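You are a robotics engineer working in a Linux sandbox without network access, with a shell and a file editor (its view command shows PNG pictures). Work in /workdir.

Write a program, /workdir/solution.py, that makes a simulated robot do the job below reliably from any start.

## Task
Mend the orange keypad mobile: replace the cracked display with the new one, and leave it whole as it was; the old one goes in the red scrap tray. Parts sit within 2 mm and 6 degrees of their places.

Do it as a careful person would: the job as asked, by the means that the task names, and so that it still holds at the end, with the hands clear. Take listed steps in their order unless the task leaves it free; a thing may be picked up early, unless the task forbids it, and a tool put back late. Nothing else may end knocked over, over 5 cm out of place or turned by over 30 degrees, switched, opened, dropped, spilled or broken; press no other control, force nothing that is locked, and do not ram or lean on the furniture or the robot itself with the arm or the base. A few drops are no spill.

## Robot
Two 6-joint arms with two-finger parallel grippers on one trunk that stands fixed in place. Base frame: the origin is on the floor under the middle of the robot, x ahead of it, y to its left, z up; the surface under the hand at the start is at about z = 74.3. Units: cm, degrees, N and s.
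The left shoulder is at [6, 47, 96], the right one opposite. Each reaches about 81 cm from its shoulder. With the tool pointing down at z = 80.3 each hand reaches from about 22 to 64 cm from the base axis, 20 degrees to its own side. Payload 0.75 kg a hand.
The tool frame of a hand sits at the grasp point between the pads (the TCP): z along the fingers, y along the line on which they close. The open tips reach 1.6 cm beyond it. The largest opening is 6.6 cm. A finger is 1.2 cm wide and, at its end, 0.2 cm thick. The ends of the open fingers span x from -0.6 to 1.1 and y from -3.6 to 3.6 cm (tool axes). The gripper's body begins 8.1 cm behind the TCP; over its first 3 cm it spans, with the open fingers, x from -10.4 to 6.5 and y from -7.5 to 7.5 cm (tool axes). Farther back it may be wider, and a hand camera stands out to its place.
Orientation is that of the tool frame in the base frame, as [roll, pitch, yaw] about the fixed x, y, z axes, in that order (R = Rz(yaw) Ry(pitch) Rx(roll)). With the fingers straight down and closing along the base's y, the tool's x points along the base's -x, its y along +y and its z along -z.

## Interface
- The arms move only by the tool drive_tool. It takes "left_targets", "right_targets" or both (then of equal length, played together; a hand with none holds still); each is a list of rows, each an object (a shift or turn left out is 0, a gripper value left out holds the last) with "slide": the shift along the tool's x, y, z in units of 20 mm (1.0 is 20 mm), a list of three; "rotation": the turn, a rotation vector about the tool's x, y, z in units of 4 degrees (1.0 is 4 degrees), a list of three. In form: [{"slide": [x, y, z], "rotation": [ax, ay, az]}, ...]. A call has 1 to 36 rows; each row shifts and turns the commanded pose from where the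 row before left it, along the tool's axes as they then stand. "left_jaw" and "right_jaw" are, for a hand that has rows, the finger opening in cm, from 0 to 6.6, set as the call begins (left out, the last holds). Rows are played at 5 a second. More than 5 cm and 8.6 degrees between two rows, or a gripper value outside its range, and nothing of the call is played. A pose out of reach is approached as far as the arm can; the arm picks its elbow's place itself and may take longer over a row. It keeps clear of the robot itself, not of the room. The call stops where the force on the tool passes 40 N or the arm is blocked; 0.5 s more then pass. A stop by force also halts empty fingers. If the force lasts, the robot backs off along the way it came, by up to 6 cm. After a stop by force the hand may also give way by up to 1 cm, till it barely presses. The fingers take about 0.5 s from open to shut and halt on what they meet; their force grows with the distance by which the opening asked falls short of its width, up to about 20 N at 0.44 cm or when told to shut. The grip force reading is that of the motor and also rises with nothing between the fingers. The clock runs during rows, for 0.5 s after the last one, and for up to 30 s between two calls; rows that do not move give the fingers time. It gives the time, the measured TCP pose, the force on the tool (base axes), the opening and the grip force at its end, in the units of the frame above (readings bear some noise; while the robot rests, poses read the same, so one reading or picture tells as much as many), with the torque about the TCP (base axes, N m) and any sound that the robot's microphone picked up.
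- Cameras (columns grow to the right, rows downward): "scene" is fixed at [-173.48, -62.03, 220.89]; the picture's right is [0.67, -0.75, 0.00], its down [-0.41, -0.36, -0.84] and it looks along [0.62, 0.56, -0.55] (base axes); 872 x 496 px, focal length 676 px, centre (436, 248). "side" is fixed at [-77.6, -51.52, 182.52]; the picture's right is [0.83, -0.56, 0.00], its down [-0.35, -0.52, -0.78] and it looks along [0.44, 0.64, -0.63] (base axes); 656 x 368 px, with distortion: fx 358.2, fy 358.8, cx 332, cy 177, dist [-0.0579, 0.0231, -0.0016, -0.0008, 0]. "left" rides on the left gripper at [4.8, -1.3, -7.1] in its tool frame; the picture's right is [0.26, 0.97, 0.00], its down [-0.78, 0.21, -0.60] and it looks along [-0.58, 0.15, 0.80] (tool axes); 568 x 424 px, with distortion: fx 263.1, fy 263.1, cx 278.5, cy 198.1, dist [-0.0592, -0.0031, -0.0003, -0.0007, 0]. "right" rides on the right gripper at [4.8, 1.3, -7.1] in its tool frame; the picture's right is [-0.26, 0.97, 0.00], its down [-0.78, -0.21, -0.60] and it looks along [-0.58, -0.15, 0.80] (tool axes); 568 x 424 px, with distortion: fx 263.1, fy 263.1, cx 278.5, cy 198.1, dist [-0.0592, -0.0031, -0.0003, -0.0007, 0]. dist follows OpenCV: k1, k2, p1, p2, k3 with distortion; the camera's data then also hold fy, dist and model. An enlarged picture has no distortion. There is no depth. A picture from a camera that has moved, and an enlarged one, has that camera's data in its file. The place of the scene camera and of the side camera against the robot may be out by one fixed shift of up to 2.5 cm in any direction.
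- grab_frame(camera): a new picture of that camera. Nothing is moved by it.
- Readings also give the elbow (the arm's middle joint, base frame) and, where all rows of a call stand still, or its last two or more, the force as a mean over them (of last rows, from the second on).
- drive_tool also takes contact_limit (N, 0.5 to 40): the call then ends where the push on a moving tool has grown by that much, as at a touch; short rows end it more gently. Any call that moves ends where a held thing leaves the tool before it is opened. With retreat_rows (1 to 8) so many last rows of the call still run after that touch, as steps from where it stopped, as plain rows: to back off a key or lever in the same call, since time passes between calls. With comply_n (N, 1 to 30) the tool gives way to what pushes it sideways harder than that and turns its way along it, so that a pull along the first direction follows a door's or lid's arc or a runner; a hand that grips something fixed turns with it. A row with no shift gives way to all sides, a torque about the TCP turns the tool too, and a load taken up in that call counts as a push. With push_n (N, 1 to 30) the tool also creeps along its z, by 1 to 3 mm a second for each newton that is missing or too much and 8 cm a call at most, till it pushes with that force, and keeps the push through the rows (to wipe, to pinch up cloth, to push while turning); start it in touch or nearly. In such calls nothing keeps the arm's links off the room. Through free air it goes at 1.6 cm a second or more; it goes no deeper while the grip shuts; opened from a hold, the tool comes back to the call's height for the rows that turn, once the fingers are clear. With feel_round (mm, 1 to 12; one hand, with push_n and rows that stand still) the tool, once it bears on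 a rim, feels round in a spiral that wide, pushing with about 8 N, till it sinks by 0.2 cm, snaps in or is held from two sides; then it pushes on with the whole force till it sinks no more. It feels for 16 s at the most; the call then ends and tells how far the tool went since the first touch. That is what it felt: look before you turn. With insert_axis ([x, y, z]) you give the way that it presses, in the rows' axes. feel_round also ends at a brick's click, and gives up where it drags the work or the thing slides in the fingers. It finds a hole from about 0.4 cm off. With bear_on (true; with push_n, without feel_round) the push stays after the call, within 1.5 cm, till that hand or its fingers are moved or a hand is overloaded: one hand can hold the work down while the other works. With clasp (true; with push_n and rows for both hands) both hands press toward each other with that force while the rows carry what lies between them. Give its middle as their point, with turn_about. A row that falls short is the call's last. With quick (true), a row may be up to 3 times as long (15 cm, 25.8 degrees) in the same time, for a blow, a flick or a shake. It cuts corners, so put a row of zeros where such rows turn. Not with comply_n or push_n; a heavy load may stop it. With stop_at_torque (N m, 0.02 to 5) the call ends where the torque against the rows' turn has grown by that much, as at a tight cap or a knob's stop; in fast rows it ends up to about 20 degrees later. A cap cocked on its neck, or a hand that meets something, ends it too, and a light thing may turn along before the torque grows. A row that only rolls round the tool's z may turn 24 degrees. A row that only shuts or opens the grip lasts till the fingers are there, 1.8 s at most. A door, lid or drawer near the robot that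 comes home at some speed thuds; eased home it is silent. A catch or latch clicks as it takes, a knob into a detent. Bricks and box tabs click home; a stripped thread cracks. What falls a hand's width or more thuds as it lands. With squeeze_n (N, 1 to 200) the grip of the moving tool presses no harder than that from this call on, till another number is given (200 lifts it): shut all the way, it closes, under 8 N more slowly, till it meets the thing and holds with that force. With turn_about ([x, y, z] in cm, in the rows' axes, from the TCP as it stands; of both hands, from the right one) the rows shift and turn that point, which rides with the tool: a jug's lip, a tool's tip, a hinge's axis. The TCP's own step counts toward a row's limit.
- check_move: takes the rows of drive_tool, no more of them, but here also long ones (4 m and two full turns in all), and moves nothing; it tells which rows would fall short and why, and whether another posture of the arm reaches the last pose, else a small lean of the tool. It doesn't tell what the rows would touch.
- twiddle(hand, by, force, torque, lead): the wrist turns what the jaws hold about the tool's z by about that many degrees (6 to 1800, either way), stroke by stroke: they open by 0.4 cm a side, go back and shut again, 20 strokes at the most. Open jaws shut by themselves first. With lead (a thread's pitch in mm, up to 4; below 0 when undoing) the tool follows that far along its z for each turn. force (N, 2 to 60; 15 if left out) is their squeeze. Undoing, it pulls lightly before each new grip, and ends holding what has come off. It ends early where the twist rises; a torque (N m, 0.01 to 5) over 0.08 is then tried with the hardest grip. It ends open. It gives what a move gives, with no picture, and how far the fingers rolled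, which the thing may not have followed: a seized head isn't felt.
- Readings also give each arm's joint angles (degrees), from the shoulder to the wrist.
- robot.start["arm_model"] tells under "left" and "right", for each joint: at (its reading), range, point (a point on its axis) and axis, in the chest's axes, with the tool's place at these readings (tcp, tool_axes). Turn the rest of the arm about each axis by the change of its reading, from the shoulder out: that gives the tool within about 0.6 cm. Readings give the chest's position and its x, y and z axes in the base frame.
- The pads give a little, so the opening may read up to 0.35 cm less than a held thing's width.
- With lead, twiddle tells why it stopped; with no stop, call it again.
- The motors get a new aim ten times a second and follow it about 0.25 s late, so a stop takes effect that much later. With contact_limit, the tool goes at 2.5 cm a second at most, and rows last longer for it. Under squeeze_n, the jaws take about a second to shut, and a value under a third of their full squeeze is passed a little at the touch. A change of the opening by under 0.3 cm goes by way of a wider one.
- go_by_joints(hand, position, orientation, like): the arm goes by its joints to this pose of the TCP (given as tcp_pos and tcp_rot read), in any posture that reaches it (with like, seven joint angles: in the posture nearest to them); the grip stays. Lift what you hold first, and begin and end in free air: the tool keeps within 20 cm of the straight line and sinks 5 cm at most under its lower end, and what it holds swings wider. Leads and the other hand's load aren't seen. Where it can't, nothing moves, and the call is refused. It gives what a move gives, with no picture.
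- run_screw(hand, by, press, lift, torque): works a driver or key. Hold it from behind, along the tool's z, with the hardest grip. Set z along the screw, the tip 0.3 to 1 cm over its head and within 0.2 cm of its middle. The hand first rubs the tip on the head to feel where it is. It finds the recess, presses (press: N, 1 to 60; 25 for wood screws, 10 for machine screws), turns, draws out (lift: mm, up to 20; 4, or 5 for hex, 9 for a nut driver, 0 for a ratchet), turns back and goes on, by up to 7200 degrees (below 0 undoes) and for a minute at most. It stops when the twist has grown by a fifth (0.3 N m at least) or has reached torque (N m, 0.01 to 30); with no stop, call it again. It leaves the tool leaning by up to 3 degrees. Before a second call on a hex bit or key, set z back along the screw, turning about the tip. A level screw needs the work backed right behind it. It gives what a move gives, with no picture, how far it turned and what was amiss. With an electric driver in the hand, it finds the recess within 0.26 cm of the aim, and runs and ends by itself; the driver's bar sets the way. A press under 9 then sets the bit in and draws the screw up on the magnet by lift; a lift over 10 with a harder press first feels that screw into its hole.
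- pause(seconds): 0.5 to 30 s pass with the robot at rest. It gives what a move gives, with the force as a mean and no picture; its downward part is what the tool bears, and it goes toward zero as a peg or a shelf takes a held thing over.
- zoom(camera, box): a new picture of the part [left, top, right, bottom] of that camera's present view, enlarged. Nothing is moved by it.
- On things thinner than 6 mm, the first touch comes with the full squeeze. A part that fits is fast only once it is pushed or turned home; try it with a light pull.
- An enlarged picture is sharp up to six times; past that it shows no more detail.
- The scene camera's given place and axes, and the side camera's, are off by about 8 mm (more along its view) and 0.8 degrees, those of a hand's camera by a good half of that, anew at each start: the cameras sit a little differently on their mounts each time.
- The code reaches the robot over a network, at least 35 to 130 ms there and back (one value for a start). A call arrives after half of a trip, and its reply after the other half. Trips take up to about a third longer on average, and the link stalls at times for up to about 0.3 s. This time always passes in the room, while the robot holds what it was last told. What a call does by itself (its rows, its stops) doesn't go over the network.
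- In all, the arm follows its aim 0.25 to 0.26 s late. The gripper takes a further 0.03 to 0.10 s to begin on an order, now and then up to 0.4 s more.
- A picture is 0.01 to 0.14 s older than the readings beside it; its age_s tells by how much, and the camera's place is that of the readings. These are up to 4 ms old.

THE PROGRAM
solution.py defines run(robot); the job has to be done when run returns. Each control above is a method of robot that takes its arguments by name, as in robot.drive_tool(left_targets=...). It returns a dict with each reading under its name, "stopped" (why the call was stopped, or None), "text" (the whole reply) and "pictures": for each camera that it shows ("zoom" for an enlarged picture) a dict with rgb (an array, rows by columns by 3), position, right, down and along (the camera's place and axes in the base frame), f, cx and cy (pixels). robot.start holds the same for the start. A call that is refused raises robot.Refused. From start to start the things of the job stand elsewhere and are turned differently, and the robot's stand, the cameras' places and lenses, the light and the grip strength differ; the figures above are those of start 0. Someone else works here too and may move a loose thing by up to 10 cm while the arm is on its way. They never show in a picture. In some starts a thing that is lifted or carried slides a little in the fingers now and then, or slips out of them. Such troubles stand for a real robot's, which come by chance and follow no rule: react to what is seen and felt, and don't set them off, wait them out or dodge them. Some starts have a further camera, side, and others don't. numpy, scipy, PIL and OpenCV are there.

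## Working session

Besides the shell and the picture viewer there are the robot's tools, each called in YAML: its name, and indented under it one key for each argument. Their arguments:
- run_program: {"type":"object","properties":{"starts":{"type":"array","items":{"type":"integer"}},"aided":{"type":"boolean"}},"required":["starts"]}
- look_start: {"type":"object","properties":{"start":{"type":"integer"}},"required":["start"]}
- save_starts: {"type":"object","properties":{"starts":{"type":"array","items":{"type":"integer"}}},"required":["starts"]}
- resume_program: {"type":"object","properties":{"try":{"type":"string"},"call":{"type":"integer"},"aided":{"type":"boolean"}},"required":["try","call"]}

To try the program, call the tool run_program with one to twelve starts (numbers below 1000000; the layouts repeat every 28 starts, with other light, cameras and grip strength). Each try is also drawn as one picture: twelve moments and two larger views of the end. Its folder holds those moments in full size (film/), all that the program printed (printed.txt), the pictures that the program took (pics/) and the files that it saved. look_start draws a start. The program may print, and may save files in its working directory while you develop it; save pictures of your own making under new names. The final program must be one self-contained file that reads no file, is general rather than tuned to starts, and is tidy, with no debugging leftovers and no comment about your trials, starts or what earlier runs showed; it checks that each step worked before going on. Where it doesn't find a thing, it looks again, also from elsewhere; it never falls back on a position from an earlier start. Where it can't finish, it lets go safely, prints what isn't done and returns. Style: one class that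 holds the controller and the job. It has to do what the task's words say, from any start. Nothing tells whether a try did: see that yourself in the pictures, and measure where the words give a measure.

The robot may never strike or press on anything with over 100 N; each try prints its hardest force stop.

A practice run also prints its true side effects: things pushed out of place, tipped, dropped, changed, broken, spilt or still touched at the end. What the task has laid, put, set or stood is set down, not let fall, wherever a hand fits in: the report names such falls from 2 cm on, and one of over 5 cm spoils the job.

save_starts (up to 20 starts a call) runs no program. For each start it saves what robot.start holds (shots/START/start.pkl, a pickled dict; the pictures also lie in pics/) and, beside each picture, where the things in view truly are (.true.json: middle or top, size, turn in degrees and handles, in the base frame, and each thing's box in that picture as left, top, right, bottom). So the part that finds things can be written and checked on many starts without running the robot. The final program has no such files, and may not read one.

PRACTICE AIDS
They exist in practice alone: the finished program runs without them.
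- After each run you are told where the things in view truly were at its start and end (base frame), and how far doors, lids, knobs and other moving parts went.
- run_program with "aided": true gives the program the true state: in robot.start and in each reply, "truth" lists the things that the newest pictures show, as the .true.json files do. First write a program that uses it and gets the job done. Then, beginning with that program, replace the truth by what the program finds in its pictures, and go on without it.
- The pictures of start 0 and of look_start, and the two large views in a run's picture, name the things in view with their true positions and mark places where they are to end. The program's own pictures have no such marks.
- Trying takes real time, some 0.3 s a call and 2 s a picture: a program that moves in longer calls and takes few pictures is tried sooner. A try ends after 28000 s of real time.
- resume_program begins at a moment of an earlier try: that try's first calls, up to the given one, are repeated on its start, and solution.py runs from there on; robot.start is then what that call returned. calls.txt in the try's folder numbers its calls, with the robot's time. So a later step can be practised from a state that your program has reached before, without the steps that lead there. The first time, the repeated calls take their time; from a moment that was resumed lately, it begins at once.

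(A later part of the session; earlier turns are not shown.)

```bash
cd /workdir && sed -n 340,368p src/1_base.py; sed -n 1,440p src/2_class.py
```

```text
    X, direction, owner = [], [], []
    for k in moving:
        form, T = scene[k]
        points, along = apply(T, form.points), form.directions @ T[:3, :3].T
        side = unit(np.cross(along, points))
        side *= np.sign((side * (form.outward @ T[:3, :3].T)).sum(1))[:, None]
        X.append(points + side * form.bevels[:, None])
        direction.append(along)
        owner.append(np.c_[np.full(len(points), k), form.owners])
    X, direction, owner = np.vstack(X), np.vstack(direction), np.vstack(owner)
    uv = project(pic, X)
    ok = in_view(pic, uv) & (X[:, 2] > 2) & ((X[:, :2] ** 2).sum(1) < 2.4 * X[:, 2] ** 2)
    X, direction, owner, uv = X[ok], direction[ok], owner[ok], uv[ok]
    tangent = unit(project(pic, X + 0.01 * direction) - uv)
    normal = np.c_[-tangent[:, 1], tangent[:, 0]]
    flanks = (uv[:, None] + normal[:, None] * [[-1.6], [1.6]]).reshape(-1, 2)
    depth, colour, member, solid = (a.reshape(-1, 2) for a in cast(scene, rays(pic, flanks)))
    own = (member == owner[:, :1]) & (solid == owner[:, 1:]) & (np.abs(depth - X[:, 2:]) < 0.5)
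    ok = own.any(1) & ~(~own & (depth < X[:, 2:] - 0.25)).any(1) & (colour.min(1) >= 0)
    ok &= CONTRAST_QUALITY[colour[:, 1], colour[:, 0]] > 1.3
    return Record(X=X[ok], direction=direction[ok], uv=uv[ok], normal=normal[ok], tangent=tangent[ok],
                  weights=CONTRAST[colour[ok, 1], colour[ok, 0]])


def edge_offsets(pic, edges, reach):
    """For each expected edge point: how many pixels off the edge lies, whether it was found, and its contrast."""
    steps = np.arange(-reach - 2, reach + 2.01, 0.5)
    uv = edges.uv[:, None] + edges.normal[:, None] * steps[:, None]
    profile = sum(sample(pic.rgb, uv + edges.tangent[:, None] * s) for s in (-1, 0, 1)) / 3


# ---------------------------------------------------------------- the controller and the job

TABLE = 74.3
LEANS = (15, 20, 10, 25, 30, 0, -15, -25)
CLEARANCE = 0.7
FINGER_ROOM = 1.2
OPEN = 6.6


class Mender:
    """Moves the arms, keeps track of where the things are, and does the repair.

    A step that fails raises RuntimeError; bring() then backs off and tries again from what it sees.
    """

    def __init__(self, robot):
        self.robot = robot
        self.arms = [self.make_arm(side, 4 + 9 * i) for i, side in enumerate(('left', 'right'))]
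        self.active = None
        # What the pictures teach: the jig's x, y, z and yaw in the base frame, then for each arm the errors of its
        # six joint readings and a shift.
        self.estimate = np.r_[0, 0, TABLE - MAT, -90, np.zeros(18)]
        self.covariance = np.diag(np.r_[3, 3, 0.6, 6, np.tile([0.4, 0.6, 0.8, 2, 2, 3, 0.2, 0.2, 0.2], 2)] ** 2)
        # A part's place is one of: seat, mat (set down there), loose, hand, tray, lost.
        self.parts = {name: Record(**vars(k), name=name, T=k.seat, place='lost' if name in ('new', 'tray') else 'seat',
                                   spot=None) for name, k in KINDS.items()}
        self.clicks = KINDS['cover'].clicks
        self.mat_seen = np.zeros(MAP.shape[:2], np.uint8)
        self.clutter = np.full(MAP.shape[:2], np.nan, np.float32)
        self.off_mat = np.zeros(MAP.shape[:2], np.uint8)
        self.read(robot.start)
        for arm in self.arms:
            arm.aim = arm.reading
            arm.lens = lens_of(robot.start['pictures'][arm.side])
            arm.mount = inv(arm.reading @ TIP) @ arm.lens.given

    def make_arm(self, side, slot):
        model = self.robot.start['arm_model'][side]
        chain = np.array([model['point'][i] for i in (1, 3, 5)] + [model['tcp']])
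        arm = Record(side=side, slot=slot, shoulder=chain[0] + self.robot.start['chest position'],
                     links=norm(np.diff(chain, axis=0), axis=1), held=None, fixed_at=None, gain=(1, 1, 1),
                     friction=FRICTION.copy(), bias=np.zeros(6))
        q = inverse(arm, pose(np.array(model['tool_axes']).T, np.add(model['tcp'], arm.shoulder - chain[0])))
        joints = [0, 1, 3, 4, 5, 6]
        zero = (q - np.array(model['at'])[joints]) * [0, 1, 1, 0, 1, 0]
        arm.lowest, arm.highest = np.array(model['range'])[joints].T + zero
        # The arm is kept off the stretched elbow and the stretched wrist.
        arm.lowest[[2, 4]] = 9, 15
        return arm

    # ---------------------------------------------------------------- readings

    def read(self, reply):
        self.listen(reply)
        for arm in self.arms:
            rotation = Rotation.from_euler('xyz', reply[arm.side + '_tcp_rot'], degrees=True).as_matrix()
            arm.reading = pose(rotation, reply[arm.side + '_tcp_pos'])
            arm.q, arm.opening = inverse(arm, arm.reading), reply[arm.side + '_grip_width']
            if arm.held:
                arm.held.T = self.tip(arm) @ arm.grasp

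    def listen(self, reply):
        """Counts the catches of frame and cover that hold: they snap as they take and pop as they let go."""
        for line in reply['text'].splitlines():
            if line.startswith('heard:'):
                self.clicks = max(0, self.clicks + line.count('snap') - line.count('pop'))

    def jig(self, estimate=None):
        x = self.estimate if estimate is None else estimate
        return shift(*x[:3]) @ turn(z=x[3])

    def tip(self, arm, estimate=None):
        x = self.estimate if estimate is None else estimate
        errors = x[arm.slot:arm.slot + 9]
        return inv(self.jig(x)) @ shift(*errors[6:]) @ forward(arm, arm.q + errors[:6]) @ TIP

    def joints(self, arm, tips):
        errors = self.estimate[arm.slot:arm.slot + 9]
        return inverse(arm, shift(*-errors[6:]) @ self.jig() @ tips @ inv(TIP)) - errors[:6]

    def view(self, arm):
        """The jig's frame as the hand's camera sees it."""
        return inv(self.tip(arm) @ arm.mount)

    # ---------------------------------------------------------------- moving

    def play(self, arm, commands, opening=None):
        """Plays a list of joint commands, and notices a stop or the loss of what the hand holds."""
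        rows = []
        for q in commands:
            start, goal = arm.aim, forward(arm, q)
            step = gap(start, goal)
            count = int(max(norm(step[:3]) / 4.5, norm(step[3:]) / 8)) + 1
            for i in range(count):
                aim = between(start, goal, (i + 1) / count)
                step, arm.aim = untwist(inv(arm.aim) @ aim), aim
                rows.append({'slide': (step[:3] / 2).tolist(), 'rotation': (step[3:] / 4).tolist()})
        jaw = {} if opening is None else {arm.side + '_jaw': float(min(opening, OPEN))}
        for i in range(0, len(rows), 36):
            reply = self.robot.drive_tool(**{arm.side + '_targets': rows[i:i + 36]}, **jaw)
            self.read(reply)
            if 'now the measured' in reply['text']:
                arm.aim = arm.reading
            elif reply['stopped']:
                self.take_aim(arm)
            if arm.held and arm.opening < arm.gripped - 0.5:
                part, arm.held = arm.held, None
                part.place = 'lost'
                raise RuntimeError(f'the {part.title} slipped out of the fingers')
            if reply['stopped']:
                raise RuntimeError(f'the {arm.side} arm was stopped')

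    def take_aim(self, arm):
        """Commands the pose where the arm is, after a call that ended at an unknown row."""
        arm.aim = forward(arm, arm.q + sag(arm.q) + arm.bias)
        self.read(self.robot.go_by_joints(
            hand=arm.side, position=arm.aim[:3, 3].tolist(),
            orientation=Rotation.from_matrix(arm.aim[:3, :3]).as_euler('xyz', degrees=True).tolist()))

    def glide(self, arm, goals, step=1.5, opening=None, touching=False):
        """Moves the fingertips on straight lines, each joint led by as much as its friction holds it back."""
        tips = [self.tip(arm)]
        for goal in goals:
            start = tips[-1]
            way = gap(start, goal)
            count = int(max(norm(way[:3]) / step, norm(way[3:]) / 7)) + 1
            tips += [between(start, goal, (i + 1) / count) for i in range(count)]
        path = np.vstack([arm.q, self.joints(arm, np.array(tips[1:]))])
        beyond = np.maximum(np.maximum(arm.lowest + 1 - path, path - arm.highest + 1), 0)
        if (beyond > beyond[0]).any() or np.abs(np.diff(path, axis=0)).max() > 45:
            raise RuntimeError(f'a move is out of the {arm.side} arm\'s reach')
        senses = np.clip(np.diff(path, axis=0) / 0.08, -1, 1)
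        commands = [q + sag(q) + arm.bias + arm.friction * sense for q, sense in zip(path[1:], senses)]
        if len(commands) > 1:
            commands.insert(0, commands[0] - path[1] + path[0])
        self.play(arm, commands, opening)
        if not touching:
            miss = np.clip(path[-1] - arm.q, -0.4, 0.4) * (np.abs(senses[-1]) == 1)
            arm.bias += 0.12 * miss
            arm.friction = np.clip(arm.friction + 0.12 * miss * senses[-1], 0.3 * FRICTION, 2.5 * FRICTION)

    def settle(self, arm, goal, tolerance=0.1, tries=3, **options):
        for _ in range(tries):
            self.glide(arm, [goal], 0.5, **options)
            miss = gap(self.tip(arm), goal)
            if norm(miss[:2]) < tolerance and abs(miss[2]) < 1.5 * tolerance and abs(miss[5]) < 0.6:
                break

    def relax(self, arm, opening=None, rows=3):
        """Holds still with no joint straining, so that the fingers can open or shut without pushing."""
        self.play(arm, [arm.q + sag(arm.q) + arm.bias] * rows, opening)

    def bear_down(self, arm, degrees):
        """Presses straight down from a touch, by about 10 N for each degree, with the shoulder alone."""
        q = arm.q + sag(arm.q) + arm.bias
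        for d in degrees:
            command = q + [0, arm.friction[1] + d, 0.3 * d, 0, 0, 0]
            self.play(arm, [np.minimum(command, arm.highest - 0.2)] * 2)

    def rise(self, arm, by, step=0.5):
        self.glide(arm, [shift(z=by) @ self.tip(arm)], step, touching=True)

    def travel(self, arm, goal, opening=OPEN):
        """Takes the empty hand to a pose, high over everything and with the other hand out of the way."""
        if self.active not in (None, arm):
            self.retire(self.active)
        self.active = arm
        start = self.tip(arm)
        swing = self.joints(arm, goal) - arm.q
        way, stops = gap(start, goal), []
        if norm(way[:2]) > 2.5 or norm(way[3:]) > 12:
            height = 4.5 if abs(swing[5]) < 60 else 7.0
            ends = [shift(z=max(height - T[2, 3], 0)) @ T for T in (start, goal)]
            count = int(abs(swing[5]) / 60) + 1
            stops = [ends[0]]
            for share in np.arange(1, count) / count:
                halfway = self.tip(Record(**{**vars(arm), 'q': arm.q + swing * share}))
                stops.append(pose(halfway[:3, :3], between(*ends, share)[:3, 3]))
            stops.append(ends[1])
        self.glide(arm, stops + [goal], 2.5, opening)

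    def retire(self, arm):
        """Takes a hand up and to its own side."""
        start = self.tip(arm)
        side = np.sign(arm.shoulder[1])
        rest = inv(self.jig()) @ shift(30, 35 * side, 96) @ hand_pose(180 + 45 * side, 0)
        up = shift(z=max(8 - start[2, 3], 0)) @ start
        swing = self.joints(arm, rest) - arm.q
        halfway = self.tip(Record(**{**vars(arm), 'q': arm.q + swing / 2}))
        self.glide(arm, [up, pose(halfway[:3, :3], (up + rest)[:3, 3] / 2), rest], 3.5)
        self.active = None

    # ---------------------------------------------------------------- looking

    def photograph(self, arm, box=None):
        if box is None:
            reply, camera = self.robot.grab_frame(camera=arm.side), arm.side
        else:
            reply, camera = self.robot.zoom(camera=arm.side, box=[int(v) for v in box]), 'zoom'
        self.listen(reply)
        pic = picture(reply['pictures'][camera], arm.gain)
        pic.hidden, arm.gain = finger_mask(pic, arm.mount, arm.opening), pic.gain
        return pic

    def close_up(self, arm, part, margin=0.3, also=()):
        pad = (margin, margin, 0)
        points = np.vstack([apply(part.T, box_corners(part.shape.low - pad, part.shape.high + pad)), *also])
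        uv, size = project(arm.lens, apply(self.view(arm), points)), arm.lens.size
        lo, hi = np.clip(uv.min(0) - 14, 0, size), np.clip(uv.max(0) + 14, 0, size)
        half = np.clip(max((hi - lo) / size), 0.25, 1) * size / 2
        middle = np.clip((lo + hi) / 2, half, size - half)
        return self.photograph(arm, np.r_[middle - half, middle + half])

    def known(self, but=None):
        return [part for part in self.parts.values() if part.place != 'lost' and part is not but]

    def scene(self, view, but=None):
        return [(JIG, view)] + [(part.shape, view @ part.T) for part in self.known(but)]

    def fix(self, arm, pic, span=0.3, guess=None):
        """Measures where the camera is against the jig and the parts in the phone, and corrects the estimate."""
        if arm.fixed_at is not None:
            way = gap(arm.fixed_at, self.tip(arm))
            way = norm(way[:3]) + norm(way[3:]) / 3
            drifting = np.arange(arm.slot + 3, arm.slot + 9)
            self.covariance[drifting, drifting] += np.repeat([0.03, 0.012], 3) ** 2 * (way + 0.3) * (1 + way / 15)
        arm.fixed_at = self.tip(arm)
        moving = [0] + [i + 1 for i, part in enumerate(self.known()) if part.place == 'seat']
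        fits = []
        for dz in (0,) if span < 1 else (0, -0.7, 0.7, -1.4, 1.4):
            start = (self.view(arm) if guess is None else guess) @ shift(z=dz)
            start = search(pic, self.scene(start), moving, start, span, (0,) if span < 1 else (-6, -3, 0, 3, 6))
            sigma = (0.4, 0.4, 0.4, 1.5, 1.5, 1.5) if span < 1 else (1, 1, 1, 4, 4, 3)
            fits.append(refine(pic, self.scene(start), moving, start, sigma, (6, 4, 3, 2)))
        fit = max(fits, key=lambda f: f.count)
        if fit.count < 50 or fit.share < 0.5:
            return False

        def error(x):
            return untwist(inv(self.tip(arm, x) @ arm.mount @ fit.T))

        x, noise = self.estimate, fit.covariance + np.diag(np.repeat([0.008, 0.04], 3) ** 2)
        for _ in range(2):
            residual = error(x)
            H = np.stack([(error(x + 1e-3 * d) - residual) * 1e3 for d in np.eye(len(x))], 1)
            gain = self.covariance @ H.T @ inv(H @ self.covariance @ H.T + noise)
            x = self.estimate + gain @ (-residual - H @ (self.estimate - x))
        self.estimate, self.covariance = x, self.covariance - gain @ H @ self.covariance
        arm.fixed_at = self.tip(arm)
        if arm.held:
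            arm.held.T = arm.fixed_at @ arm.grasp
        return True

    def measure(self, arm, pic, part, starts, sigma, span=0.0, turns=(0,)):
        """The best fit of a part to the picture from the starting poses given; later ones only if needed."""
        view, best = self.view(arm), None
        others = self.scene(view, but=part)
        k = len(others)
        for start in starts:
            T = view @ start
            if span:
                T = search(pic, others + [(part.shape, T)], [k], T, span, turns)
            fit = refine(pic, others + [(part.shape, T)], [k], T, sigma, (8, 5, 3, 2))
            fit.pose, fit.colours = inv(view) @ fit.T, agreement(pic, others + [(part.shape, fit.T)], k)
            fit.score = fit.share * min(1, fit.count / 20) + 0.5 * fit.colours
            fit.good = fit.share > 0.45 and fit.count >= 10 and fit.colours > 0.12
            if best is None or fit.score > best.score + 0.02:
                best = fit
            if best.good and best.share > 0.8:
                break
        return best

    def measure_loose(self, arm, pic, part, guess, span):
        """Fits a part that lies flat on the mat, or else at any slope."""
        turns = (0, -4, 4, -8, 8)
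        flat = self.measure(arm, pic, part, [levelled(guess, MAT)], (0.5, 0.5, 0.15, 0.8, 0.8, 5), span, turns)
        if flat.good and flat.share > 0.8 or part.name == 'tray':
            return flat
        starts = [guess] + [levelled(guess, max(guess[2, 3], MAT + 0.4)) @ turn(x, y)
                            for x, y in ((0, 12), (0, -12), (12, 0), (-12, 0))]
        free = self.measure(arm, pic, part, starts, (0.5, 0.5, 0.6, 8, 8, 6), span, turns)
        return free if free.score > flat.score + 0.08 else flat

    def measure_held(self, arm, pic=None):
        """Finds how the part sits in the fingers, in which it may have slid or swung."""
        part, tip = arm.held, self.tip(arm)
        pic = pic or self.close_up(arm, part)
        starts = [tip @ turn(y=angle) @ arm.grasp for angle in (0, 5, -5, 11, -11)]
        sigma = (0.15, 0.05, 0.1, 1, 3, 1) if part.grip.turn == 0 else (0.05, 0.15, 0.1, 3, 1, 1)
        fit = self.measure(arm, pic, part, starts[:1], sigma)
        if fit.share < 0.7:
            wider = self.measure(arm, pic, part, starts, sigma, span=0.5)
            fit = wider if wider.score > fit.score + 0.05 else fit
        if fit.good:
            arm.grasp, part.T = inv(tip) @ fit.pose, fit.pose

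    def overview(self, arm):
        """A whole picture, used to correct the arm's estimate and the map of the mat."""
        pic = self.photograph(arm)
        self.fix(arm, pic, 0.8)
        self.map_mat(arm, pic)
        return pic

    def map_mat(self, arm, pic):
        """Notes how far the mat goes and which of its cells are bare."""
        view = self.view(arm)
        X = apply(view, MAP + (0, 0, MAT))
        uv = project(pic, X)
        seen = in_view(pic, uv) & (X[..., 2] > 0.6 * norm(X, axis=-1)) & (unit(X) @ view[:3, 2] < -0.55)
        rgb = sample(cv2.GaussianBlur(pic.rgb, (0, 0), 0.7), uv)
        blue, brightness = bluish(rgb), rgb.sum(-1)
        groove = brightness < 0.84 * cv2.morphologyEx(brightness, cv2.MORPH_CLOSE, np.ones((5, 5)))
        covered = np.zeros(seen.shape, np.uint8)
        _, _, member, solid = cast(self.scene(view), X[seen])
        covered[seen] = (member > 0) | (solid > 0)
        self.mat_seen |= cv2.erode(np.uint8(seen & blue), np.ones((3, 3)))
        seen &= (grown(covered, 0.6) == 0) & (cv2.erode(np.uint8(seen), np.ones((5, 5))) > 0)
        clutter = np.float32(grown(np.uint8(seen & groove), 0.25) | ~blue)[seen]
        before = self.clutter[seen]
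        self.clutter[seen] = np.where(np.isnan(before), clutter, (before + clutter) / 2)
        _, labels, stats, _ = cv2.connectedComponentsWithStats(self.mat_seen)
        large = np.flatnonzero(stats[1:, cv2.CC_STAT_AREA] * CELL ** 2 > 60) + 1
        if len(large):
            self.off_mat[:] = 1
            cv2.fillConvexPoly(self.off_mat, cv2.convexHull(cv2.findNonZero(np.uint8(np.isin(labels, large)))), 0)

    def look_at(self, target, distance, arms=None):
        """Puts a hand's camera at this distance from a point, looking down on it between the open fingers."""
        options = []
        for arm in arms or self.arms:
            for direction in range(0, 360, 45):
                for lean in (15, 30, 0, -15):
                    hand = hand_pose(direction, lean)
                    line = -hand[:3, :3] @ arm.mount[:3, 3]
                    tip = shift(*(target - unit(line) * (distance - norm(line)))) @ hand
                    cost = (self.strain(arm, tip[None])[0] + np.degrees(np.arccos(-unit(line)[2])) / 8
                            + abs(self.joints(arm, tip)[5] - arm.q[5]) / 150 + (direction % 180 > 0)
                            + (arm is not self.active) + abs(lean - 15) / 15)
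                    if np.isfinite(cost) and (self.depth(self.heights(), tip, HAND_BODY) < -1 and tip[2, 3] > 3):
                        options.append((cost, arm, tip))
        if not options:
            return None
        _, arm, tip = min(options, key=lambda option: option[0])
        self.travel(arm, tip)
        return arm

    def spot(self, arm, pic, part):
        """Looks for a lost thing in a whole picture, and makes sure of it in an enlarged one."""
        view, ground = self.view(arm), self.heights(surroundings=False)
        reach = norm(part.shape.high[:2])
        highest, lowest = grown(ground, reach), -grown(-ground, reach)
        if part.name != 'tray':
            highest = np.maximum(highest, MAT + 0.6)
        nearness = np.clip(1 - cv2.distanceTransform(self.off_mat, cv2.DIST_L2, 3) * CELL / 10, 0, 1)
        levels = [(z, nearness * (lowest < z + 0.7) * (highest > z - 0.35))
                  for z in np.arange(MAT, highest.max() + 0.3, 0.6)]
        before = part.T
        for guess in sightings(pic, view, self.scene(view), part, levels[:1] if part.name == 'tray' else levels):
            part.T = guess
            close = self.close_up(arm, part, 1.5)
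            guesses = [guess] + [guess @ turn(z=180)] * (part.symmetry == 360)
            fit = max((self.measure_loose(arm, close, part, T, 0.9) for T in guesses), key=lambda f: f.score)
            if fit.good:
                twins = [fit.pose @ turn(z=angle) for angle in range(0, 360, part.symmetry)]
                part.T, part.place = min(twins, key=lambda T: norm(gap(before, T)[3:])), 'loose'
                return True
        part.T = before
        return False

    def find(self, part):
        """Looks for a lost thing where it last was, and then all over the mat."""
        last = np.r_[part.T[:2, 3], MAT]
        places = sorted(self.survey_places(), key=lambda place: norm(place - last))
        for target, distance in [(last, 22), (last, 30)] + [(place, d) for d in (26, 20) for place in places]:
            arm = self.look_at(target, distance)
            if arm and self.spot(arm, self.overview(arm), part):
                return
        raise RuntimeError(f'the {part.title} is nowhere to be seen')

    @staticmethod
    def survey_places():
        return [np.array([x, y, MAT]) for x, y in ((18, 4), (18, -11), (4, -13), (-8, -13), (-8, 6))]

    def find_phone(self):
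        """Finds the mat in the first pictures and the phone on it, and sets both hands' cameras by the phone."""
        table = np.stack(np.meshgrid(np.arange(15, 75.0), np.arange(-50, 50.0), [TABLE]), -1)[:, :, 0]
        votes = np.zeros(table.shape[:2])
        for shot in self.robot.start['pictures'].values():
            pic = picture(shot)
            X = apply(inv(pic.given), table)
            uv = project(pic, X)
            votes += in_view(pic, uv) * (X[..., 2] > 0.5 * norm(X, axis=-1)) * bluish(sample(pic.rgb, uv))
        self.estimate[:2] = table[votes > 0, :2].mean(0) if votes.any() else table.mean((0, 1))[:2]
        for arm in self.arms:
            self.retire(arm)
        for arm in self.arms:
            for target in [(0, 0, MAT), (0, -8, MAT), (-10, 0, MAT), (10, 0, MAT), (0, 8, MAT), (0, -16, MAT)]:
                if self.look_at(np.array(target), 28, [arm]) and self.calibrate(arm) and self.first_fix(arm):
                    break
            else:
                raise RuntimeError(f'the {arm.side} camera does not find the phone')
            if self.look_at(np.zeros(3), 18, [arm]):
                self.fix(arm, self.photograph(arm), 1.2)

    def calibrate(self, arm):
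        """Measures where the camera sits against the fingertips, from their outline at two openings."""
        shots = []
        corners = project(arm.lens, apply(inv(arm.mount), finger_edges(OPEN)[0]))
        box = np.r_[np.maximum(corners.min(0) - 30, 0), np.minimum(corners.max(0) + 30, arm.lens.size)]
        for opening in (2.5, OPEN):
            self.relax(arm, opening)
            shots.append((self.photograph(arm, box), arm.opening))
        mount, share = fit_mount(arm.mount, shots)
        if share > 0.5:
            arm.mount = mount
        return share > 0.5

    def first_fix(self, arm):
        pic, view, cover = self.photograph(arm), self.view(arm), self.parts['cover']
        bare_mat = [(shape([block('mat', (-90, 90), (-90, 90), (MAT - 1, MAT))], 90), view)]
        for found in sightings(pic, view, bare_mat, cover, [(cover.seat[2, 3], True)]):
            guesses = [found @ turn(z=angle) @ inv(cover.seat) for angle in (0, 180)]
            guess = max(guesses, key=lambda T: self.trial_fit(pic, view @ T))
            before = self.estimate.copy()
            if all(other.fixed_at is None for other in self.arms):
                jig = self.jig() @ guess
                self.estimate[[0, 1, 3]] = *jig[:2, 3], heading(jig)
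            if self.fix(arm, pic, 1.2, view @ guess):
                return True
            self.estimate, arm.fixed_at = before, None
        return False

    def trial_fit(self, pic, view):
        """How many edges of the closed phone and its jig can be matched, starting from this view."""
        scene = [(JIG, view), (COVER, view @ KINDS['cover'].seat)]
        start = search(pic, scene, [0, 1], view, 1.2, (-6, -3, 0, 3, 6))
        return refine(pic, moved(scene, [0, 1], start @ inv(view)), [0, 1], start, (1, 1, 1.5, 4, 4, 3), (6, 4, 2)).count
```

```bash
cd /workdir && sed -n 441,872p src/2_class.py
```

```text
    def survey(self):
        """Maps the mat and finds the tray and the new display."""
        for target in self.survey_places():
            arm = self.look_at(target, 27)
            if arm:
                pic = self.overview(arm)
                for part in (self.parts['tray'], self.parts['new']):
                    if part.place == 'lost':
                        self.spot(arm, pic, part)

    # ---------------------------------------------------------------- planning

    def heights(self, but=None, extra=(), surroundings=True):
        """A map of the heights of all known things. What is off the mat and away from them rises at 45 degrees."""
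        heights = height_map([(JIG, np.eye(4))] + [(part.shape, part.T) for part in self.known(but)] + list(extra))
        if not surroundings:
            return heights
        things = height_map([(part.shape, part.T) for part in self.known()]) > MAT
        unknown = self.off_mat & ~grown(np.uint8(things), 2.5)
        return np.maximum(heights, MAT + np.minimum(cv2.distanceTransform(unknown, cv2.DIST_L2, 3) * CELL, 12))

    @staticmethod
    def depth(heights, poses, points):
        """How deep the points, at each of the poses, dip into the height map; below 0 they are clear by that much."""
        points = apply(poses, points)
        return (heights[cells(points)] - points[..., 2]).max(-1)

    def strain(self, arm, tips):
        """For each fingertip pose, a cost that grows toward the end of the arm's reach and is infinite beyond."""
        cost = 0
        for rise in (0, 3.5):
            q = self.joints(arm, shift(z=rise) @ tips)
            room = np.minimum(q - arm.lowest, arm.highest - q).min(-1)
            cost = np.maximum(cost, np.where(room < 3.8, np.inf, np.maximum(8 - room, 0) * 0.3))
        return cost

    def grips(self, part, in_phone):
        """The ways of holding a part: arm, fingertip pose in the part's frame, width and a cost."""
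        for arm in self.arms:
            for x, y, angle, width, fits_phone in part.grips:
                for direction in (angle, angle + 180):
                    for lean in LEANS:
                        if in_phone and not (fits_phone and lean >= 10):
                            continue
                        T = shift(x, y, part.low + 0.5 * abs(np.sin(np.radians(lean)))) @ hand_pose(direction, lean)
                        cost = abs(lean - 15) / 12 + np.hypot(x - part.grips[0][0], y) * 0.6 + 2 * (not fits_phone)
                        yield Record(arm=arm, T=T, width=width, turn=angle, cost=cost)

    def cost(self, grip, poses, heights, in_phone):
        """What it costs to hold a part like this at each of its poses, for reach and for room round the hand."""
        tips = poses @ grip.T
        body = self.depth(heights, tips, HAND_BODY)
        cost = self.strain(grip.arm, tips) + np.where(body > -0.7, np.inf, np.maximum(body + 2.5, 0))
        if not in_phone:
            fingers = finger_points(min(grip.width + FINGER_ROOM, OPEN))
            dip = self.depth(heights, tips, fingers)
            cost += np.where(dip > 0.6, np.inf, 12 * np.maximum(dip, 0))
            ends = apply(tips, fingers[:12])
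            over_clutter = np.nan_to_num(self.clutter[cells(ends)], nan=0.5) * (ends[..., 2] < MAT + 0.9)
            cost += 3 * over_clutter.mean(-1)
        return cost

    def takes(self, part, heights, in_phone):
        """The grips with which a part can be taken from where it is, cheapest first."""
        seated = part.place == 'seat'
        grips = list(self.grips(part, in_phone or seated))
        for grip in grips:
            grip.cost += self.cost(grip, part.T[None], heights, seated)[0] + 0.7 * (grip.arm is not self.active)
        return sorted((grip for grip in grips if np.isfinite(grip.cost)), key=lambda grip: grip.cost)

    def free_spots(self, part, heights):
        """Poses in which a part would lie on bare mat with room round it, and what each costs."""
        taken = np.uint8((heights > MAT + 0.05) | ~(self.clutter < 0.3)) | self.off_mat
        poses, costs = [], []
        for angle, extra in ((0, 0), (90, 2.5), (-90, 2.5)):
            half = np.abs(rotation_by((0, 0, angle)) @ part.shape.high)[:2] + 0.35
            free = cv2.dilate(taken, np.ones(2 * (half[::-1] / CELL).round().astype(int) + 1), borderValue=1) == 0
            places = MAP[::3, ::3][free[::3, ::3]]
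            spots = np.tile(shift(z=MAT) @ turn(z=angle), (len(places), 1, 1))
            spots[:, :2, 3] = places[:, :2]
            poses.append(spots)
            costs.append(extra + 0.12 * norm(places[:, :2] - part.T[:2, 3], axis=1))
        return np.vstack(poses), np.concatenate(costs)

    def goals(self, part, place, heights):
        if place == 'seat':
            return part.seat[None], np.zeros(1)
        if place == 'mat':
            return self.free_spots(part, heights)
        offsets = [(x, y, angle) for x in (0, -0.8, 0.8, -1.6, 1.6) for y in (0, -0.4, 0.4) for angle in (0, 90, 180, 270)]
        poses = [self.parts['tray'].T @ shift(x, y, TRAY_FLOOR) @ turn(z=angle) for x, y, angle in offsets]
        return np.array(poses), np.array([0.6 * np.hypot(x, y) for x, y, _ in offsets])

    def best_move(self, part, grips, place, poses, costs, heights):
        best = None
        for grip in grips:
            if not len(poses) or best and best.cost <= grip.cost + costs.min():
                break
            roll = np.abs(self.joints(grip.arm, poses @ grip.T)[:, 5] - self.joints(grip.arm, part.T @ grip.T)[5])
            total = grip.cost + costs + self.cost(grip, poses, heights, place == 'seat')
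            total += np.where(roll > 135, np.inf, roll / 60)
            if total.min() < (best.cost if best else np.inf):
                best = Record(grip=grip, goal=poses[total.argmin()], place=place, cost=total.min())
        return best

    def plan(self, part, place, reserved=()):
        """The next move that brings a part to its place: straight there, or to a spot from which it can go on."""
        heights = grown(self.heights(part, reserved), 0.35)
        move = self.best_move(part, self.takes(part, heights, place == 'seat'), place,
                              *self.goals(part, place, heights), heights)
        if place == 'mat' or move and move.cost < 9:
            return move
        spots, costs = self.free_spots(part, heights)
        onward = np.full(len(spots), np.inf)
        for grip in self.grips(part, in_phone=True):
            poses, extra = self.goals(part, place, heights)
            there = self.cost(grip, poses, heights, place == 'seat') + extra
            if len(spots) and np.isfinite(there.min()):
                roll = self.joints(grip.arm, spots @ grip.T)[:, 5] - self.joints(grip.arm, poses[there.argmin()] @ grip.T)[5]
                total = grip.cost + there.min() + self.cost(grip, spots, heights, False)
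                onward = np.minimum(onward, np.where(np.abs(roll) > 120, np.inf, total))
        usable = np.isfinite(onward)
        relay = self.best_move(part, self.takes(part, heights, False), 'mat', spots[usable],
                               (costs + onward)[usable], heights)
        return relay if relay and (not move or relay.cost + 3 < move.cost) else move

    def reservations(self, part):
        """Room on the mat that has to stay free: for the displays on their way, and for larger parts still to come."""
        reserved = []

        def keep(other, T, margin):
            lo, hi = other.shape.low - margin, other.shape.high + margin
            reserved.append((shape([block('mat', (lo[0], hi[0]), (lo[1], hi[1]), (0, 0.9))], 90), T))

        new, tray = self.parts['new'], self.parts['tray']
        if new.place in ('loose', 'mat') and part is not new:
            keep(new, new.T, 1.3)
        if part.name not in STACK:
            return reserved
        for other, place in ((self.parts['old'], 'tray'), (new, 'seat')):
            if other.place not in (place, 'lost') and tray.place != 'lost':
                move = self.plan(other, place)
                if move and move.place == 'mat':
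                    keep(other, move.goal, 1.3)
                    break
        for other in (self.parts[name] for name in STACK[STACK.index(part.name) + 1:]):
            if other.place == 'seat' and other.shape.high[0] > part.shape.high[0]:
                move = self.plan(other, 'mat', reserved)
                if move:
                    keep(other, move.goal, 1.0)
        return reserved

    # ---------------------------------------------------------------- handling parts

    def pick(self, part, grip):
        """Takes a part and lifts it. Returns False, with nothing touched, if it lies other than was planned for."""
        arm, seated, opening = grip.arm, part.place == 'seat', grip.width + FINGER_ROOM
        self.travel(arm, shift(z=2 if seated else 3.2) @ part.T @ grip.T, opening)
        if seated:
            pic = self.close_up(arm, part, 0.5, self.landmarks(part))
            if not self.fix(arm, pic) and not self.fix(arm, self.photograph(arm), 1.2):
                raise RuntimeError('the phone does not look as it should')
        else:
            self.overview(arm)
            fit = self.measure_loose(arm, self.close_up(arm, part, 1.0), part, part.T, 0.8)
            if not fit.good:
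                part.place = 'lost'
                raise RuntimeError(f'the {part.title} is not where it was')
            change, part.T = gap(part.T, fit.pose), fit.pose
            if norm(change[:3]) > 0.6 or norm(change[3:]) > 7:
                return False
        goal = part.T @ grip.T
        self.settle(arm, shift(z=0.9) @ goal, 0.25, 2)
        self.settle(arm, goal, touching=True)
        self.relax(arm, 0, 5)
        if abs(arm.opening - grip.width + 0.08) > 0.25:
            self.relax(arm, opening)
            part.place = part.place if seated else 'lost'
            raise RuntimeError(f'the fingers missed the {part.title}')
        arm.held, arm.gripped, arm.grasp = part, arm.opening, inv(self.tip(arm)) @ part.T
        part.place, part.grip = 'hand', grip
        for _ in range(4):
            self.rise(arm, 1.1, 0.3)
            if self.tip(arm)[2, 3] > goal[2, 3] + 0.7:
                break
        else:
            raise RuntimeError(f'the {part.title} does not come free')
        if part.clicks:
            self.clicks = min(self.clicks, part.clicks - 1)
        self.measure_held(arm)
        return True

    @staticmethod
    def landmarks(part):
        """Points on the jig's rim that a picture of a part's seat should take in."""
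        return [(part.seat[0, 3] + x, y, 0) for x in (-3, 3) for y in (-3.8, 3.8)]

    def carry(self, arm, goal):
        """Carries the held part to above a pose, as low as what lies on the way allows."""
        part = arm.held
        lo, hi = part.shape.low, part.shape.high
        foot = np.array([(x, y, 0) for x in np.linspace(lo[0], hi[0], 14) for y in np.linspace(lo[1], hi[1], 7)])
        hand = apply(inv(arm.grasp), np.vstack([finger_points(arm.opening), HAND_BODY]))
        heights = grown(self.heights(part), 0.7)
        # The phone's pins stand over its shell, and what the map does not explain may be a rib of the mat.
        heights[heights > 0.8] = np.maximum(heights[heights > 0.8], 1.3)
        heights = np.maximum(heights, MAT + 0.8)
        way = gap(part.T, goal)
        count = int(max(norm(way[:2]), norm(way[3:]) / 6)) + 2
        poses = np.array([between(part.T, goal, share) for share in np.linspace(0, 1, count)])
        z = poses[:, 2, 3] + self.depth(heights, poses, np.vstack([foot, hand])) + CLEARANCE
        poses[:, 2, 3] = [z[max(i - 1, 0):i + 2].max() for i in range(count)]
        self.glide(arm, poses @ inv(arm.grasp), 1.3)

    def let_go(self, arm, place):
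        part, arm.held = arm.held, None
        part.place = place
        self.relax(arm, arm.gripped + 1.0, 4)
        self.rise(arm, 2)

    def set_down(self, arm, goal, place):
        """Lowers the held part onto the mat or the tray's floor, lets go and checks that it lies there."""
        part = arm.held
        self.measure_held(arm)
        self.settle(arm, shift(z=0.6) @ goal @ inv(arm.grasp), 0.25, 2, touching=True)
        for depth in (0.15, 0.4):
            self.glide(arm, [shift(z=-depth) @ goal @ inv(arm.grasp)], 0.3, touching=True)
            if part.T[2, 3] < goal[2, 3] + 0.12:
                break
        self.let_go(arm, place)
        fit = self.measure(arm, self.close_up(arm, part, 0.8), part, [part.T, goal], (0.4, 0.4, 0.2, 2, 2, 4), 0.5, (0, -4, 4))
        if not fit.good:
            part.place = 'lost'
            raise RuntimeError(f'the {part.title} does not lie where it was set down')
        part.T = fit.pose

    def put_on_mat(self, arm, goal):
        """Sets the held part down at the goal, or at another spot if that is no longer free."""
        part = arm.held
        for _ in range(3):
            if goal is not None:
                self.carry(arm, goal)
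                self.overview(arm)
            heights = grown(self.heights(part), 0.35)
            spots, costs = self.free_spots(part, heights)
            if goal is not None and any(norm(gap(spot, goal)[:2]) < 0.8 for spot in spots):
                return self.set_down(arm, goal, 'mat')
            grip = Record(**{**vars(part.grip), 'T': inv(arm.grasp)})
            move = self.best_move(part, [grip], 'mat', spots, costs, heights)
            if move is None:
                break
            goal = move.goal
        raise RuntimeError(f'there is no room on the mat for the {part.title}')

    def put_in_tray(self, arm, goal):
        part, tray = arm.held, self.parts['tray']
        self.carry(arm, shift(z=0.01) @ goal)
        self.glide(arm, [shift(z=tray.T[2, 3] + tray.shape.high[2] + 1 - part.T[2, 3]) @ self.tip(arm)])
        pic = self.photograph(arm)
        self.fix(arm, pic, 0.6)
        fit = self.measure_loose(arm, pic, tray, tray.T, 1.2)
        if not fit.good:
            tray.place = 'lost'
            raise RuntimeError('the tray is not where it was')
        goal, tray.T = fit.pose @ inv(tray.T) @ goal, fit.pose
        self.settle(arm, shift(z=part.T[2, 3] - goal[2, 3]) @ goal @ inv(arm.grasp), 0.25, 2)
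        self.set_down(arm, goal, 'tray')

    def misfit(self, part, T=None):
        """How far a part is off its seat: sideways at its worst corner, and the heights of middle and top corner."""
        corners = box_corners(part.shape.low, part.shape.high * (1, 1, 0)) * (1, 1, 0)
        error = apply(inv(part.seat) @ (part.T if T is None else T), corners) - corners
        return Record(side=norm(error[:, :2], axis=1).max(), height=error[:, 2].mean(), top=error[:, 2].max())

    def sight_seat(self, arm):
        pic = self.close_up(arm, arm.held, 0.3, self.landmarks(arm.held))
        if not self.fix(arm, pic):
            self.fix(arm, self.photograph(arm), 0.6)
        self.measure_held(arm, pic)

    def insert(self, arm):
        """Lowers the held part into its seat; where it lands on the rim, lifts it, looks again and tries anew."""
        part = arm.held
        self.carry(arm, part.seat)
        self.sight_seat(arm)
        for attempt in range(10):
            angle = np.radians(137 * attempt)
            aside = 0.08 * (attempt > 1) * np.array([np.cos(angle), np.sin(angle)])
            self.settle(arm, shift(*aside, part.rim + 0.3) @ part.seat @ inv(arm.grasp), 0.09, 4)
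            stalled = 0
            while stalled < 3 and self.misfit(part).height > 0.1:
                height = self.misfit(part).height
                lower = shift(*aside * (height > part.rim - 0.2), max(height - 0.3, -0.1))
                self.glide(arm, [lower @ part.seat @ inv(arm.grasp)], 0.2, touching=True)
                stalled += self.misfit(part).height > height - 0.06
            if self.misfit(part).height < part.rim - 0.15:
                self.bear_down(arm, [0.3])
            self.sight_seat(arm)
            miss = self.misfit(part)
            if miss.side < 0.22 and miss.height < min(0.2, part.rim - 0.1) or part.clicks and self.clicks >= part.clicks:
                self.let_go(arm, 'seat')
                return self.check_seated(arm, part)
            self.relax(arm)
            self.rise(arm, part.rim + 0.4 - miss.height, 0.3)
        raise RuntimeError(f'the {part.title} does not go into its seat')

    def check_seated(self, arm, part):
        part.place = 'loose'
        pic = self.close_up(arm, part, 0.5, self.landmarks(part))
        self.fix(arm, pic)
        fit = self.measure(arm, pic, part, [part.seat, part.T], (0.2, 0.2, 0.12, 2, 2, 3))
        if not fit.good:
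            part.place = 'lost'
            raise RuntimeError(f'the {part.title} is not to be seen in its seat')
        miss = self.misfit(part, fit.pose)
        if miss.side > 0.2 or miss.height > 0.22:
            part.T = fit.pose
            raise RuntimeError(f'the {part.title} does not sit in its seat')
        part.T, part.place = part.seat, 'seat'

    def click_home(self, part):
        """Presses frame or cover with the shut fingertips until its catches hold. Returns whether they do."""
        top = part.seat[2, 3] + (part.shape.high[2] if part.name == 'cover' else 1.15)
        heights = grown(self.heights(), 0.35)
        for x in (0, 0, 2.4, 0):
            if self.clicks >= part.clicks:
                break
            point = shift(x, 0, top)
            grips = [Record(arm=arm, T=hand_pose(direction, lean), cost=abs(lean - 15) / 12 + (arm is not self.active))
                     for arm in self.arms for direction in (0, 180) for lean in LEANS[:5]]
            grip = min(grips, key=lambda g: g.cost + self.cost(g, point[None], heights, True)[0])
            arm = grip.arm
            self.travel(arm, shift(z=2) @ point @ grip.T)
            self.fix(arm, self.photograph(arm))
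            self.settle(arm, shift(z=0.7) @ point @ grip.T, opening=0)
            self.glide(arm, [shift(z=0.15) @ point @ grip.T], 0.2, touching=True)
            self.bear_down(arm, (0.3, 0.8, 1.5, 2.2))
            self.rise(arm, 1.5, 0.3)
        return self.clicks >= part.clicks

    def back_off(self):
        """After a failed step: sets down what the hand still holds, and takes the hand up."""
        arm = self.active
        if arm is None:
            return
        if arm.held:
            try:
                self.put_on_mat(arm, None)
            except RuntimeError as trouble:
                print(f'Backing off: {trouble}.')
        if arm.held:
            for _ in range(12):
                height = self.tip(arm)[2, 3]
                self.rise(arm, -0.5)
                if self.tip(arm)[2, 3] > height - 0.15:
                    break
            self.let_go(arm, 'lost')
        self.rise(arm, max(3.5 - self.tip(arm)[2, 3], 0.5))

    # ---------------------------------------------------------------- the job

    def bring(self, name, place):
        part, tray = self.parts[name], self.parts['tray']
        for _ in range(14):
            if part.place == place:
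                return
            try:
                for thing in [part] + [tray] * (place == 'tray'):
                    if thing.place == 'lost':
                        self.find(thing)
                move = self.plan(part, place, self.reservations(part)) or self.plan(part, place)
                if move is None:
                    part.place = part.place if part.place == 'seat' else 'lost'
                    raise RuntimeError(f'there is no way to move the {part.title}')
                if not self.pick(part, move.grip):
                    continue
                if move.place == 'seat':
                    self.insert(move.grip.arm)
                elif move.place == 'tray':
                    self.put_in_tray(move.grip.arm, move.goal)
                else:
                    self.put_on_mat(move.grip.arm, move.goal)
            except RuntimeError as trouble:
                print(f'Trying again: {trouble}.')
                self.back_off()
        if part.place != place:
            raise RuntimeError(f'the {part.title} could not be brought to the {place}')

    def close(self, name):
        """Seats frame or cover and presses it till it clicks; if it will not, takes it off and seats it anew."""
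        part = self.parts[name]
        for _ in range(3):
            self.bring(name, 'seat')
            if self.click_home(part):
                return
            self.bring(name, 'mat')
        raise RuntimeError(f'the {part.title} does not click home')

    def mend(self):
        self.find_phone()
        self.survey()
        for part in (self.parts['tray'], self.parts['new']):
            if part.place == 'lost':
                self.find(part)
        for name in STACK:
            self.bring(name, 'mat')
        self.bring('old', 'tray')
        self.bring('new', 'seat')
        for name in STACK[::-1]:
            if self.parts[name].clicks:
                self.close(name)
            else:
                self.bring(name, 'seat')

    def work(self):
        try:
            self.mend()
            print('The new display is in, the phone is closed and the cracked display lies in the tray.')
        except (RuntimeError, self.robot.Refused) as trouble:
            wanted = {name: 'tray' if name == 'old' else 'seat' for name in STACK + ['old', 'new']}
            left = [self.parts[name].title for name, place in wanted.items() if self.parts[name].place != place]
            print(f'Not finished: {trouble}. Not in place: {", ".join(left) or "nothing"}.')
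        try:
            self.back_off()
            if self.active:
                self.retire(self.active)
        except (RuntimeError, self.robot.Refused) as trouble:
            print(f'The hand could not be taken clear: {trouble}.')


def run(robot):
    Mender(robot).work()
```

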